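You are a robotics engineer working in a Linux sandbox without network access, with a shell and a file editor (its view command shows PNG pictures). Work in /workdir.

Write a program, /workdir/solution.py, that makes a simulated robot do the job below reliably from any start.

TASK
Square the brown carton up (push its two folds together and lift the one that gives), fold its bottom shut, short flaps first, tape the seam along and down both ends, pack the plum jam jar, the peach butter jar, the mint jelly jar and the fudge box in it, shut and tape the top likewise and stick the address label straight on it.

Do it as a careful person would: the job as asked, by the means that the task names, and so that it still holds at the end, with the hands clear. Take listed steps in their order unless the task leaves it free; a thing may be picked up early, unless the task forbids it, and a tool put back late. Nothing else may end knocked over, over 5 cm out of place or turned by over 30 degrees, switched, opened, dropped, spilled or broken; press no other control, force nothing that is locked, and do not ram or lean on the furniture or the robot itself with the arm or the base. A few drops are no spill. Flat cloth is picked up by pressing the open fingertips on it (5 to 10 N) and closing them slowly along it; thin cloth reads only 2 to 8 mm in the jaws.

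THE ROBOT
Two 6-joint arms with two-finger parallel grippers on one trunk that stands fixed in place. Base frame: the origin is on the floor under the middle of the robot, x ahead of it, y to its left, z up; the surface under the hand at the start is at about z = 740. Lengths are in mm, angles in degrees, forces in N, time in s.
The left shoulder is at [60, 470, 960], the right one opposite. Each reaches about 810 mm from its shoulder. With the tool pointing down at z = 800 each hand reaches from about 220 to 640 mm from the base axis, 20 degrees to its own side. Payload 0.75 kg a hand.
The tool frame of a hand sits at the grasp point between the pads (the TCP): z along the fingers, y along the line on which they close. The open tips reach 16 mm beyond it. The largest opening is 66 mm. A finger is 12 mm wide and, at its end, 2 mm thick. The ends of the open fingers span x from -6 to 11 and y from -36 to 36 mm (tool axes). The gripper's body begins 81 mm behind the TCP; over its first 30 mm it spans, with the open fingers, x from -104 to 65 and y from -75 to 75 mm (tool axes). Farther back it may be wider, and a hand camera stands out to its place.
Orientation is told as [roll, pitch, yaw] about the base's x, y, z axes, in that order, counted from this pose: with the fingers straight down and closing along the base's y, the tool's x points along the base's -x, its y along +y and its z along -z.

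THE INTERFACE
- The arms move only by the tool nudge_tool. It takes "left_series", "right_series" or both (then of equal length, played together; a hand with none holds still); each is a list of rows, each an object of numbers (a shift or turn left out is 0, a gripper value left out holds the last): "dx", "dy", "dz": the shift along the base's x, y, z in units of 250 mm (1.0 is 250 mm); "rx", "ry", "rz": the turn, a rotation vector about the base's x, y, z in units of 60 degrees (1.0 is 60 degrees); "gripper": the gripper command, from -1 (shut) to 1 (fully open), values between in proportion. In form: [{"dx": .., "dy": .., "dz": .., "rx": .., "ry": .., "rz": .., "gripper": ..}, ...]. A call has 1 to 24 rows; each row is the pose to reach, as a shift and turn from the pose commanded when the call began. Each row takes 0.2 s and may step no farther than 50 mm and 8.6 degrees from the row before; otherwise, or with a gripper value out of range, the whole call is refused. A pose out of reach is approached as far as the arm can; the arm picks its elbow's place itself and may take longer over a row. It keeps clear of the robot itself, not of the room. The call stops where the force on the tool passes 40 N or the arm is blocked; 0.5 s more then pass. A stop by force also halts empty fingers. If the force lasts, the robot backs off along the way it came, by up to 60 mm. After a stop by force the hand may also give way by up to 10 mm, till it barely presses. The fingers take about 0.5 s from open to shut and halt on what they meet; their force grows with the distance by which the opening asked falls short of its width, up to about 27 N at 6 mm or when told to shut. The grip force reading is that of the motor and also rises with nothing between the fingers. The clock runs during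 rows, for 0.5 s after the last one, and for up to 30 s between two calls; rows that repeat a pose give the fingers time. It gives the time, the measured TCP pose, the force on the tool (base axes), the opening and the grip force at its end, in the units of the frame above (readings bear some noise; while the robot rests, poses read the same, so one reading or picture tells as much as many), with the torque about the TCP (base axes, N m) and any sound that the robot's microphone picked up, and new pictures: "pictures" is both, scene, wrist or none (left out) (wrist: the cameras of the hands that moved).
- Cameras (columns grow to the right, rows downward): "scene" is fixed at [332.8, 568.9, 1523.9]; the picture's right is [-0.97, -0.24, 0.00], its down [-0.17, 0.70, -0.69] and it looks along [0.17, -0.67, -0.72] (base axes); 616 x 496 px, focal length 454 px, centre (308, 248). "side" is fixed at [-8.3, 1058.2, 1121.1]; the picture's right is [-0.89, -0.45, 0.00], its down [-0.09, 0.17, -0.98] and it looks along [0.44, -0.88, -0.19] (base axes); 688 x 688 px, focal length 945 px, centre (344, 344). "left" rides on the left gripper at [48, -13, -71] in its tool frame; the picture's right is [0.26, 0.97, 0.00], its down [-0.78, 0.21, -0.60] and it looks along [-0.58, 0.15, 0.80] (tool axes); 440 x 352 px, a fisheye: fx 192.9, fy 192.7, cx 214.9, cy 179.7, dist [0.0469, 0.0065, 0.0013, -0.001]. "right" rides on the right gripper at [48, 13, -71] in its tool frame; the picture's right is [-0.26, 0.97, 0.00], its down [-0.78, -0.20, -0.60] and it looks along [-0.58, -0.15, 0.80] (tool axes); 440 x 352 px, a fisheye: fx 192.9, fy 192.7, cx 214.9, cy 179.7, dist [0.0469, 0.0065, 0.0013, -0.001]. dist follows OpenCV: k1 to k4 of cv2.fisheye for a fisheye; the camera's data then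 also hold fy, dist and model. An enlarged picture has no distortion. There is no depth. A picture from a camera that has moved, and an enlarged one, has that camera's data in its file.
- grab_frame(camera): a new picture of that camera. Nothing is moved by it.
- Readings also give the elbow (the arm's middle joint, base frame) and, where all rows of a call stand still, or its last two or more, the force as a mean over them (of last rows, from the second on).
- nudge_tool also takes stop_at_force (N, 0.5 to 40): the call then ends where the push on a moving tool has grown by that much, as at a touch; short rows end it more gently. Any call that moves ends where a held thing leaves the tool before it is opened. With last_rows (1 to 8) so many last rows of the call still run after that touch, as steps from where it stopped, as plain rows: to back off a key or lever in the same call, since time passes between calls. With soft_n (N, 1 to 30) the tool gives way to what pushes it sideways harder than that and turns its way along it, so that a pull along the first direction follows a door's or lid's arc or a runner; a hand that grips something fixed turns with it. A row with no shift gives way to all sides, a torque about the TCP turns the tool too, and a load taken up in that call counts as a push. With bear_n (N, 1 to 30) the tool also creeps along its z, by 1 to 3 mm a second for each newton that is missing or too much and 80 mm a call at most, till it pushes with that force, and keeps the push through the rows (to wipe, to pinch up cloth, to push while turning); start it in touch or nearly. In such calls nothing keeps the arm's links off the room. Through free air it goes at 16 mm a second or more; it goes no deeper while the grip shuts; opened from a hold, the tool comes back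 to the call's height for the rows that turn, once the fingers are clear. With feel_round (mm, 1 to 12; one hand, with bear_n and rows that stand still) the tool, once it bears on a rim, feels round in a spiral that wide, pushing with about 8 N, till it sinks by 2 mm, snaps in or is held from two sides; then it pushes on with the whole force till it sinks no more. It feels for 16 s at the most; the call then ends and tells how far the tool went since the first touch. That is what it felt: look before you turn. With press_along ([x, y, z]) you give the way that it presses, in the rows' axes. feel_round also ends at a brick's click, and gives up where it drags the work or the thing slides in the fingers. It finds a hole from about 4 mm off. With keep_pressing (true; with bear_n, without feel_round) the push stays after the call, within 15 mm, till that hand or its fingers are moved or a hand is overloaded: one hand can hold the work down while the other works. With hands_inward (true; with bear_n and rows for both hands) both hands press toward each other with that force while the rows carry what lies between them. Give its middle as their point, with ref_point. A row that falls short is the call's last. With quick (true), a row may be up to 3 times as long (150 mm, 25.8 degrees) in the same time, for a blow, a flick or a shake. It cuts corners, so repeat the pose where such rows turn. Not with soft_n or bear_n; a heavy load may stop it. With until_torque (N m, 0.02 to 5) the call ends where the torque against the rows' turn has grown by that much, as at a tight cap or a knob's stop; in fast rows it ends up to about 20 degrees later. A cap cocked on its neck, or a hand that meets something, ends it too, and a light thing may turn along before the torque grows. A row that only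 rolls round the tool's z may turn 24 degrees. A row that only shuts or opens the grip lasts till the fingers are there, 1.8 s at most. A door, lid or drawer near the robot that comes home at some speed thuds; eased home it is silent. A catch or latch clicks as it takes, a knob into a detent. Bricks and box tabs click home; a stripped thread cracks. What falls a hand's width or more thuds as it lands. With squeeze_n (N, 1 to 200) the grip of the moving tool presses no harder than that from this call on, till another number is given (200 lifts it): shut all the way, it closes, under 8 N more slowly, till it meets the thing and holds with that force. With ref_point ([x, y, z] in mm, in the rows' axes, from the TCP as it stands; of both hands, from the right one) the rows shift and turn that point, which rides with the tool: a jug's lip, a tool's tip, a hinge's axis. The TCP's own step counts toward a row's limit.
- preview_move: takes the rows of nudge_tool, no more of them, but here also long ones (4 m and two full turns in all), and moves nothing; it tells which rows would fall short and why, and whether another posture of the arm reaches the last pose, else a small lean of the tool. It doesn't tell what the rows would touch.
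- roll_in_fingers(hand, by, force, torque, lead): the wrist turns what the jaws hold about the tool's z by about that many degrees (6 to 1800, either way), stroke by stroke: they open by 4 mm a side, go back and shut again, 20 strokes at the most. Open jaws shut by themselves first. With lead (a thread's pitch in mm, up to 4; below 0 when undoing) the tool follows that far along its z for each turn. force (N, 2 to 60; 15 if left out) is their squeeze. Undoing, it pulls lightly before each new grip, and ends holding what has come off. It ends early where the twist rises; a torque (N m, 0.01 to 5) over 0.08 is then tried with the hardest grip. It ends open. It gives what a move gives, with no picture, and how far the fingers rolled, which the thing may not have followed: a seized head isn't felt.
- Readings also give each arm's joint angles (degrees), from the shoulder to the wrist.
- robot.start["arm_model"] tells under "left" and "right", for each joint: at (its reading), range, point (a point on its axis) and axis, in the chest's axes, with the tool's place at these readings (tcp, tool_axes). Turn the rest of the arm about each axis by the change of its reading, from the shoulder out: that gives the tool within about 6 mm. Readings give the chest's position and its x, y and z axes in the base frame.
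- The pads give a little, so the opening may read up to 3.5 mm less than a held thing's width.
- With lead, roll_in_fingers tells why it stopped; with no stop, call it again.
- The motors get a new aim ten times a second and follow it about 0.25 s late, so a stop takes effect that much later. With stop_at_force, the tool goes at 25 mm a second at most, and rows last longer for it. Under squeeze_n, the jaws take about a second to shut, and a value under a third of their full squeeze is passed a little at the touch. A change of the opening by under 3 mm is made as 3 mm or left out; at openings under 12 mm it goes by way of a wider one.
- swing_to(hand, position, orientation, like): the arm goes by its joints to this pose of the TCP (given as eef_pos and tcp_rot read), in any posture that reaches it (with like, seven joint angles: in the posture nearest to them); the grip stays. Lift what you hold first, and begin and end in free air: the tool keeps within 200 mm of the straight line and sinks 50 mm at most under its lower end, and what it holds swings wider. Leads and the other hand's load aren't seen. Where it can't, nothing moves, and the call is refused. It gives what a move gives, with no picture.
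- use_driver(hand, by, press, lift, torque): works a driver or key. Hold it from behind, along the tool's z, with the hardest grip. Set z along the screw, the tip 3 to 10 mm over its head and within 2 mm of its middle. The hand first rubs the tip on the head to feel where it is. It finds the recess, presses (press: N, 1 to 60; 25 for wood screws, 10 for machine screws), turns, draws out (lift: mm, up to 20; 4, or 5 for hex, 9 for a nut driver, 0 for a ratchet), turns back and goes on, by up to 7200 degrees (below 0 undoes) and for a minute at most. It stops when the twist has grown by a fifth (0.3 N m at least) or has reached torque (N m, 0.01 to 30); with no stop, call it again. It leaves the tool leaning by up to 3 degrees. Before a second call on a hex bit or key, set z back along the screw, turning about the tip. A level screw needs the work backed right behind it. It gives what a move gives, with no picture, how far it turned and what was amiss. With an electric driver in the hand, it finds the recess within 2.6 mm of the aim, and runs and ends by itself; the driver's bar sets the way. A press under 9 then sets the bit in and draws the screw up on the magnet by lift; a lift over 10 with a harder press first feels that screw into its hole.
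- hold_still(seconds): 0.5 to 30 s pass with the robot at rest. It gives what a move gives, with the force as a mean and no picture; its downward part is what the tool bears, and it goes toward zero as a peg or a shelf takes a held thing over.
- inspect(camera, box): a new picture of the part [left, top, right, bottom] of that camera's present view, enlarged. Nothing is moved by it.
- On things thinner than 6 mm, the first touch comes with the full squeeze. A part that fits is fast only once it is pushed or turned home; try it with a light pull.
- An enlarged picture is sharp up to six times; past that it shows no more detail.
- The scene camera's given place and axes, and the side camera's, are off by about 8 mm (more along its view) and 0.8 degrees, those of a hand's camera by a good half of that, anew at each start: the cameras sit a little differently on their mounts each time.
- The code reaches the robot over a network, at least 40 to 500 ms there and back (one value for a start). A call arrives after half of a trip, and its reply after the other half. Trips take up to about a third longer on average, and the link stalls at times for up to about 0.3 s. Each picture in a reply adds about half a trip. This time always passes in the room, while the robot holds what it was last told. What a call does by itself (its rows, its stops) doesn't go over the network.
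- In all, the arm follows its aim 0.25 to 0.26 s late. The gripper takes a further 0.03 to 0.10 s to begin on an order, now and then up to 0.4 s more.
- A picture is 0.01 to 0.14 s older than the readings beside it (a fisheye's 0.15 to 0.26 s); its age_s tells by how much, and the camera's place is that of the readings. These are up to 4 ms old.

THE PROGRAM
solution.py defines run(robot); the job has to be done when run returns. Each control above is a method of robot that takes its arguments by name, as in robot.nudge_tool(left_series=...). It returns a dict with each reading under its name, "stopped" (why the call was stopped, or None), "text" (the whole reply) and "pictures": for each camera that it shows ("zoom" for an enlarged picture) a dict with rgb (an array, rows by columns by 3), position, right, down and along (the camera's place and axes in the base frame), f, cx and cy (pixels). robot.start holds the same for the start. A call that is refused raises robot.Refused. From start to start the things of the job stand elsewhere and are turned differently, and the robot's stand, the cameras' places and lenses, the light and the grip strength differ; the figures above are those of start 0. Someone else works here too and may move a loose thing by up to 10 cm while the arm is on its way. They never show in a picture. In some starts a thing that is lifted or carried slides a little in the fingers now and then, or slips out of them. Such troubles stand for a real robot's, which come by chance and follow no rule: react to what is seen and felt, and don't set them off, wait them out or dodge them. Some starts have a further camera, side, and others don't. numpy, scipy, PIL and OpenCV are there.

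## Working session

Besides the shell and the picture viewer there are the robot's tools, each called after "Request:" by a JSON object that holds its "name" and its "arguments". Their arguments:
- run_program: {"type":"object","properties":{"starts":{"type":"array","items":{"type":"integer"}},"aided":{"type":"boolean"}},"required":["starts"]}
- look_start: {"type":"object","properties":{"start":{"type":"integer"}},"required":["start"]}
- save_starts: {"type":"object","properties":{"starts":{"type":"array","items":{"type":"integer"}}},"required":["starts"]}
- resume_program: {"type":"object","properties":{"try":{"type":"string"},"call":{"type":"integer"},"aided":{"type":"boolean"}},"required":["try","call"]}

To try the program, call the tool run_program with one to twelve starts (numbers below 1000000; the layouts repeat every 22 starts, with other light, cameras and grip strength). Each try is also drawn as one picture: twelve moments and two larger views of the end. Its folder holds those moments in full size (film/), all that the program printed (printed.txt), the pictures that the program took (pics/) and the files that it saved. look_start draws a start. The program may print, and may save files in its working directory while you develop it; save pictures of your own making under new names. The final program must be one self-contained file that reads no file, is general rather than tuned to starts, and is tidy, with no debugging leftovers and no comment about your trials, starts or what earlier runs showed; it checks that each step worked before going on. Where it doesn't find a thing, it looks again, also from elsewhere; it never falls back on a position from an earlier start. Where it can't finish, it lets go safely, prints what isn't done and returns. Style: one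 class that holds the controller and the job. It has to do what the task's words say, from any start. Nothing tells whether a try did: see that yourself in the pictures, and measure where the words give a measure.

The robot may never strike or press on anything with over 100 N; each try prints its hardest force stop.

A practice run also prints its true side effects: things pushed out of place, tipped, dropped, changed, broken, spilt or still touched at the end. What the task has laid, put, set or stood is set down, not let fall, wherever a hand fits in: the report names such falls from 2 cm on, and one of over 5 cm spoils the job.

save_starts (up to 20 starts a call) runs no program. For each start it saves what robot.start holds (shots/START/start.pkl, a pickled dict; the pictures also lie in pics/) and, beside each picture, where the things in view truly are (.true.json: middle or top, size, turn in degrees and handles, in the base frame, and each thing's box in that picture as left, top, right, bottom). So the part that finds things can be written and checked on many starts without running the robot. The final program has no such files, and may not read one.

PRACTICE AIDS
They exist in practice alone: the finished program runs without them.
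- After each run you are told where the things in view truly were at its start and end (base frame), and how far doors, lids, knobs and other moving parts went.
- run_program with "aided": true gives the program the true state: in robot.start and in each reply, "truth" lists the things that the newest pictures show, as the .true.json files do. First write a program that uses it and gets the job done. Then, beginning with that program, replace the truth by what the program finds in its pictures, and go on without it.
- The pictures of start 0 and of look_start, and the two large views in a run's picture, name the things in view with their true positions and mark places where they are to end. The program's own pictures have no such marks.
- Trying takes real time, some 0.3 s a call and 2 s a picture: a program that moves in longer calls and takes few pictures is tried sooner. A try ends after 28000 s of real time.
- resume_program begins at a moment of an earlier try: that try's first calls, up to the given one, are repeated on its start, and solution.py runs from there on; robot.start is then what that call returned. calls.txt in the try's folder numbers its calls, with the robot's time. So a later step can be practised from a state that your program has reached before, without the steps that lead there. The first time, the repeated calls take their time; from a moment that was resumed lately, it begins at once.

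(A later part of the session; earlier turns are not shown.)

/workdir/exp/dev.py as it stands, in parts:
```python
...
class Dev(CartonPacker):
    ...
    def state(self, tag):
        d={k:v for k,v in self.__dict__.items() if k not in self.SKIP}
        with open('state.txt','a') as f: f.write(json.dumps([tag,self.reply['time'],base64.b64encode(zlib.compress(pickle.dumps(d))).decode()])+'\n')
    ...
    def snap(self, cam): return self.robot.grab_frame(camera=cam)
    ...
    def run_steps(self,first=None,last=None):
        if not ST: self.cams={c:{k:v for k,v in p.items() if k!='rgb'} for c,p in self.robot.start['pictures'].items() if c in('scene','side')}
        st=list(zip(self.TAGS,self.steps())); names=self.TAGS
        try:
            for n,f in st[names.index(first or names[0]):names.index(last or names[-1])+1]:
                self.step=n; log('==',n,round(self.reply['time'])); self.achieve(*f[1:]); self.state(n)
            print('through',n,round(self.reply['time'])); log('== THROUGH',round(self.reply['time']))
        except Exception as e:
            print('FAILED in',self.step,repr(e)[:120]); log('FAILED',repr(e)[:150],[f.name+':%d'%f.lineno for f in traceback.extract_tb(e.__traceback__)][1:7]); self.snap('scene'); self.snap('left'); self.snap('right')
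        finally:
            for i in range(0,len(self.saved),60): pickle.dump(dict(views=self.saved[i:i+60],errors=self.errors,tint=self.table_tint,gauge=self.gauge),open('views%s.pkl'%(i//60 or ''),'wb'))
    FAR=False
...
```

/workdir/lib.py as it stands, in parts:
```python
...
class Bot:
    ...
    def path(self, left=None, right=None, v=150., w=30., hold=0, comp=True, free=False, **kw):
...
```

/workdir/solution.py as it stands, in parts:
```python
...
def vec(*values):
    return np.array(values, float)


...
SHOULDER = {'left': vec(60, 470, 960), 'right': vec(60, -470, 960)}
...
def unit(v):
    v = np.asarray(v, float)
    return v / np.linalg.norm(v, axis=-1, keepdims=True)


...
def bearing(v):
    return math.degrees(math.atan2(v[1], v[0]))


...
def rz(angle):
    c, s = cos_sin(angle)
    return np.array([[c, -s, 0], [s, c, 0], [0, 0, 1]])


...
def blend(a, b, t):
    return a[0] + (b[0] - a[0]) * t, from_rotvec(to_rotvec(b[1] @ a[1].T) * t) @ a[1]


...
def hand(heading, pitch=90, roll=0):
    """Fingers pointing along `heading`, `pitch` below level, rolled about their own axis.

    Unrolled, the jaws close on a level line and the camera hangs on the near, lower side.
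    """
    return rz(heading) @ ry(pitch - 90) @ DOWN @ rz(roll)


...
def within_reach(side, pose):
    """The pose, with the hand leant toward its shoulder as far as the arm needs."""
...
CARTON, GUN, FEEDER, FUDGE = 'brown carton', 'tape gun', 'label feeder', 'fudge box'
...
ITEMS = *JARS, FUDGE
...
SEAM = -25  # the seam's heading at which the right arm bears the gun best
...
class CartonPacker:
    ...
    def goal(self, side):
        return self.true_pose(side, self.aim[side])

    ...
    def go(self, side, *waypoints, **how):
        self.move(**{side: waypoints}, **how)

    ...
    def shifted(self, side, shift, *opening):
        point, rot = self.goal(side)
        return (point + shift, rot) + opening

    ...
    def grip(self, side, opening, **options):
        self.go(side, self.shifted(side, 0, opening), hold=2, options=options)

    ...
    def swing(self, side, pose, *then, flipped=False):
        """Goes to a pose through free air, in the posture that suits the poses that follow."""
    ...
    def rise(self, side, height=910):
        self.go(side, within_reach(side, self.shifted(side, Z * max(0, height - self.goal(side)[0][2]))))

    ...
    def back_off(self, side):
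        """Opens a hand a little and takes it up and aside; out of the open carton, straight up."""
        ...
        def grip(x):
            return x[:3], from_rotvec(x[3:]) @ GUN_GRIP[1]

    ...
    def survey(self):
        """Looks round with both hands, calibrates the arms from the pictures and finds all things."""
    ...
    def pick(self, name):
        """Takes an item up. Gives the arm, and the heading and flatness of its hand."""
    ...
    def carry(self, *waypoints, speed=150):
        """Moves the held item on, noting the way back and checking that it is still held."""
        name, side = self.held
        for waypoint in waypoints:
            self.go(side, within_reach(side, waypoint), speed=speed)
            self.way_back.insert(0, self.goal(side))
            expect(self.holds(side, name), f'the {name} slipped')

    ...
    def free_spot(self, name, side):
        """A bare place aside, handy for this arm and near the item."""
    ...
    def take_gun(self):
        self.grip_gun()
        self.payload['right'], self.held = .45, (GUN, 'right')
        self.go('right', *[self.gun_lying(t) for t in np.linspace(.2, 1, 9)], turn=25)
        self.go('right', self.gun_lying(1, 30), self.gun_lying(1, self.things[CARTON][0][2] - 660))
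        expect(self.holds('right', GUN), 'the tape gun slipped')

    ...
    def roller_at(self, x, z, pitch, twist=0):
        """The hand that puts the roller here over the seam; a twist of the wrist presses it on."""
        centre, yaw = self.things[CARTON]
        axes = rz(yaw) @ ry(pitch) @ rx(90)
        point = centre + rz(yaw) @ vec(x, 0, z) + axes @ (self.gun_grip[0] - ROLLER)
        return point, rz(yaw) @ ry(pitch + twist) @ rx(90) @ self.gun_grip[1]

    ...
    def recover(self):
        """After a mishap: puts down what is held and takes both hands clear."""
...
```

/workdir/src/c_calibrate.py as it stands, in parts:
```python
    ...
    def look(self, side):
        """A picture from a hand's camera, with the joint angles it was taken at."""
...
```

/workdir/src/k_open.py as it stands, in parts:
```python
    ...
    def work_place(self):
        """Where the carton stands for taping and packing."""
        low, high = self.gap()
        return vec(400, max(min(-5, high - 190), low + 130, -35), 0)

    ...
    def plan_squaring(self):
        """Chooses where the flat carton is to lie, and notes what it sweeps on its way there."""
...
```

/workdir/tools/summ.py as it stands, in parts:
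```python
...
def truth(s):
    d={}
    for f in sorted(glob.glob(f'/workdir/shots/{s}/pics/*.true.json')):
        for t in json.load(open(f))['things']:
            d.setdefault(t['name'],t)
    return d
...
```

View /workdir/view/a.jpg

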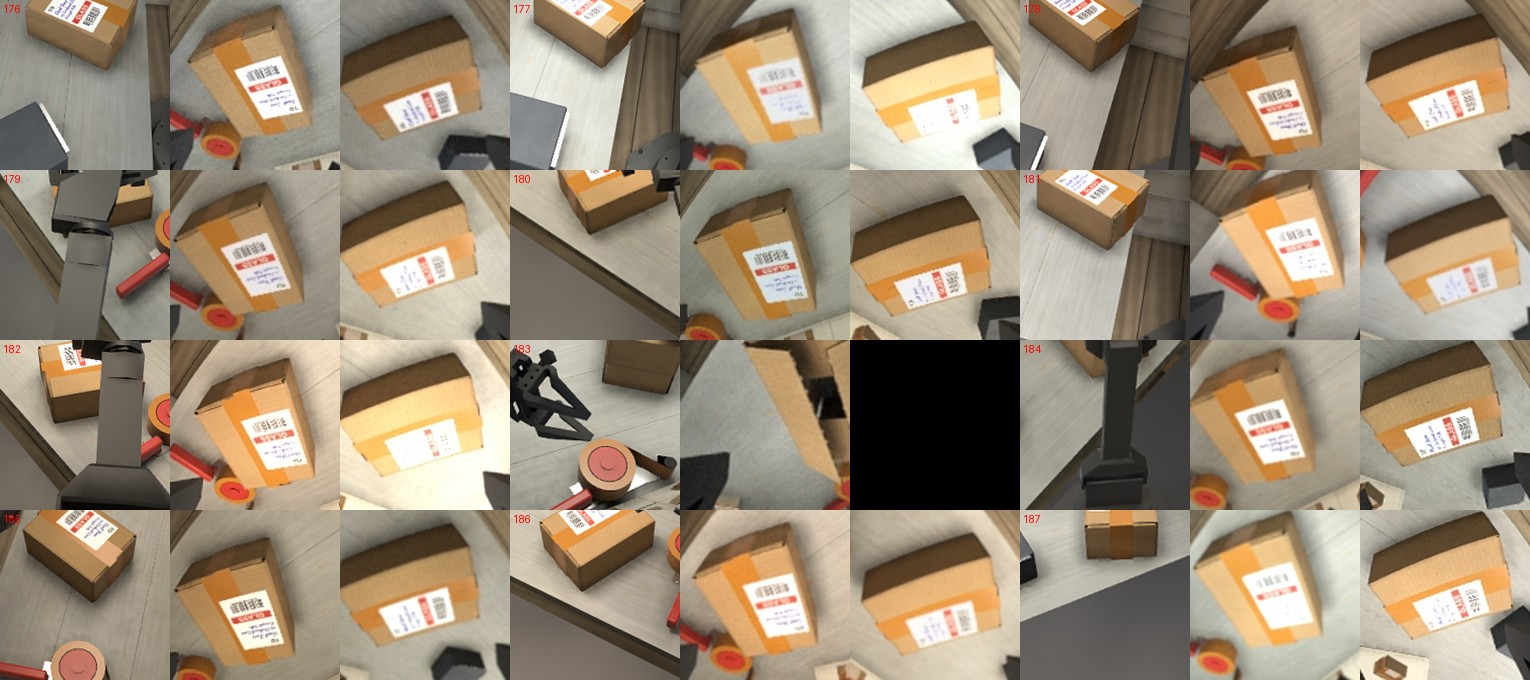

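```bash
cd /workdir && cat src/c_calibrate.py | sed -n 1,40p; cat > exp/drop.py <<'P'
import random
class Drop(Dev):
    def three(b,name,side,centre):
        for turn in (0,50,-50):
            heading = bearing(centre - SHOULDER[side]) + turn
            point = vec(*centre[:2], 1010) - rz(heading) @ X * 50
            try:
                b.swing(side, within_reach(side, (point, hand(heading, 75)))); b.grip(side,66); b.look(side); b.saved[-1]['name']=name; b.saved[-1]['drop']=centre
            except Mishap as e: log('no view',e)
        b.snap('scene'); t=b.truth.get(TN.get(name,name)); log('DROPPED',name,'from',centre,'->',b.own(t['centre']),'yaw',t['yaw'],'tilt',t['tilt'],t.get('handles'),t.get('size'))
        b.things[name]=b.own(t['centre']),t['yaw']
    def fall(b,side,shift):
        with contextlib.suppress(Mishap): b.go(side,within_reach(side,b.shifted(side,shift,66)),hold=3)
        b.payload[side]=0; b.held=None; b.robot.hold_still(seconds=2)
    def job(b):
        b.step='survey'; b.survey(); b.state('survey'); b.step='drop'; b.plan_squaring()
        rnd=random.Random(int(b.things[CARTON][0][0]*100))
        try:
            old=b.things[CARTON]; b.things[CARTON]=b.work_place()+Z*rnd.choice((911,911,840)),SEAM
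            b.take_gun(); path=[b.goal('right')]+[b.roller_at(*p) for p in ((160,100,50),(155,80,68),(150,55,84),(145,-45,84))]
            i=rnd.choice((0,0,1,2,3,3)); f=rnd.random()*.8; p=blend(path[i],path[i+1],f)
            b.go('right',*path[1:i+1],p,speed=100); log('gun at',i,round(f,2)); c=p[0]
            b.fall('right',unit(path[i+1][0]-p[0])*15); b.things[CARTON]=old; b.back_off('right'); b.three(GUN,'right',c+X*60); b.state('gun')
        except Exception as e: log('gun failed',repr(e))
        for name in ITEMS:
            try:
                side,heading,flatter=b.pick(name); h=rnd.choice((60,95,95,140,200))
                spot=b.free_spot(name,side); point,rot=b.goal(side); d=unit(V(*(spot-point)[:2],0)+(rnd.random()*20,rnd.random()*20,0))
                b.carry((V(*point[:2],785+h),rot)); c=b.goal(side)[0]; b.fall(side,d*rnd.choice((10,30,60))); log('height',h); b.rise(side); b.three(name,side,c); b.state(name[:4])
            except Exception as e: log(name,'failed',repr(e)); b.held=None; b.recover()
def run(robot):
    b=Drop(robot); b.cams={}
    try: b.job()
    finally:
        for i in range(0,len(b.saved),60): pickle.dump(dict(views=b.saved[i:i+60],errors=b.errors,tint=b.table_tint,gauge=b.gauge),open('views%s.pkl'%(i//60 or ''),'wb'))
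P
grep -n "def work_place" -A22 src/k_open.py; cp solution.py old/final_run89.py; ./mk exp/drop.py
```

```text
    # ------------------------------------------------------------------ cameras

    def look(self, side):
        """A picture from a hand's camera, with the joint angles it was taken at."""
        self.call(self.robot.hold_still, seconds=.5)
        view = dict(self.robot.grab_frame(camera=side)['pictures'][side])
        view.update(side=side, joints=self.joints(side), opening=self.opening(side),
                    other=self.joints(SIDE[-SIGN[side]]))
        point, rot = forward(side, view['joints'])
        view['mount'] = (rot.T @ (view['position'] - point),
                         rot.T @ np.c_[view['right'], view['down'], view['along']])
        return self.place_camera(view)

    def place_camera(self, view):
        error = self.errors[view['side']]
        point, rot = self.true_pose(view['side'], view['joints'])
        view['eye'] = point + rot @ (view['mount'][0] + error[9:12])
        view['axes'] = rot @ from_rotvec(error[12:]) @ view['mount'][1]
        return view

    @staticmethod
    def lens(view, angle):
        """Picture radius, in focal lengths, of a ray `angle` radians off the fisheye's axis."""
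        return angle * np.polyval([*view['dist'][::-1], 1], angle * angle)

    def rays(self, view, pixels):
        """Directions, in the camera's axes, that these pixels look along."""
        flat = (np.asarray(pixels, float) - (view['cx'], view['cy'])) / (view['f'], view['fy'])
        radius = np.linalg.norm(flat, axis=-1, keepdims=True) + 1e-9
        angles = np.linspace(0, 1.6, 800)
        angle = np.interp(radius, self.lens(view, angles), angles)
        return np.concatenate([flat / radius * np.sin(angle), np.cos(angle)], -1)

    def project(self, view, points):
        local = (points - view['eye']) @ view['axes']
        radius = np.linalg.norm(local[..., :2], axis=-1, keepdims=True) + 1e-9
        scale = self.lens(view, np.arctan2(radius, local[..., 2:])) / radius
        return local[..., :2] * scale * (view['f'], view['fy']) + (view['cx'], view['cy'])

    def match_features(self, views):
14:    def work_place(self):
15-        """Where the carton stands for taping and packing."""
16-        low, high = self.gap()
17-        return vec(400, max(min(-5, high - 190), low + 130, -35), 0)
18-
19-    @staticmethod
20-    def on_fold(k, inward, z, lean=None):
21-        """Place and attitude of open fingers at the flat carton's left (1) or right (-1) fold."""
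22-        lean = 14.5 - 1.5 * k if lean is None else lean
23-        return 0, k * (HALF_FLAT - inward), z + 10.5 * cos_sin(lean)[1], hand(-k * 90, 90 - lean)
24-
25-    def next_stop(self, yaw):
26-        """Where the flat carton is slid to: far turns are made where there is most room."""
27-        place, heading = self.flat_place
28-        if abs(yaw - heading) > 58:
29-            return vec(430, sum(self.gap()) / 2, TABLE), yaw + np.sign(heading - yaw) * 58
30-        return place, heading
31-
32-    def fold_room(self, centre, yaw):
33-        """How clear of gun and feeder the flat carton is, with a hand beside each fold."""
34-        shape = np.vstack([rectangle(122, 174), rectangle(70, 110)] + [
35-            hand_outline(side, tips_at(vec(x, y, z), rot), 66)
36-            for side, k in SIGN.items() for x, y, z, rot in [self.on_fold(k, -12, 0)]])
```

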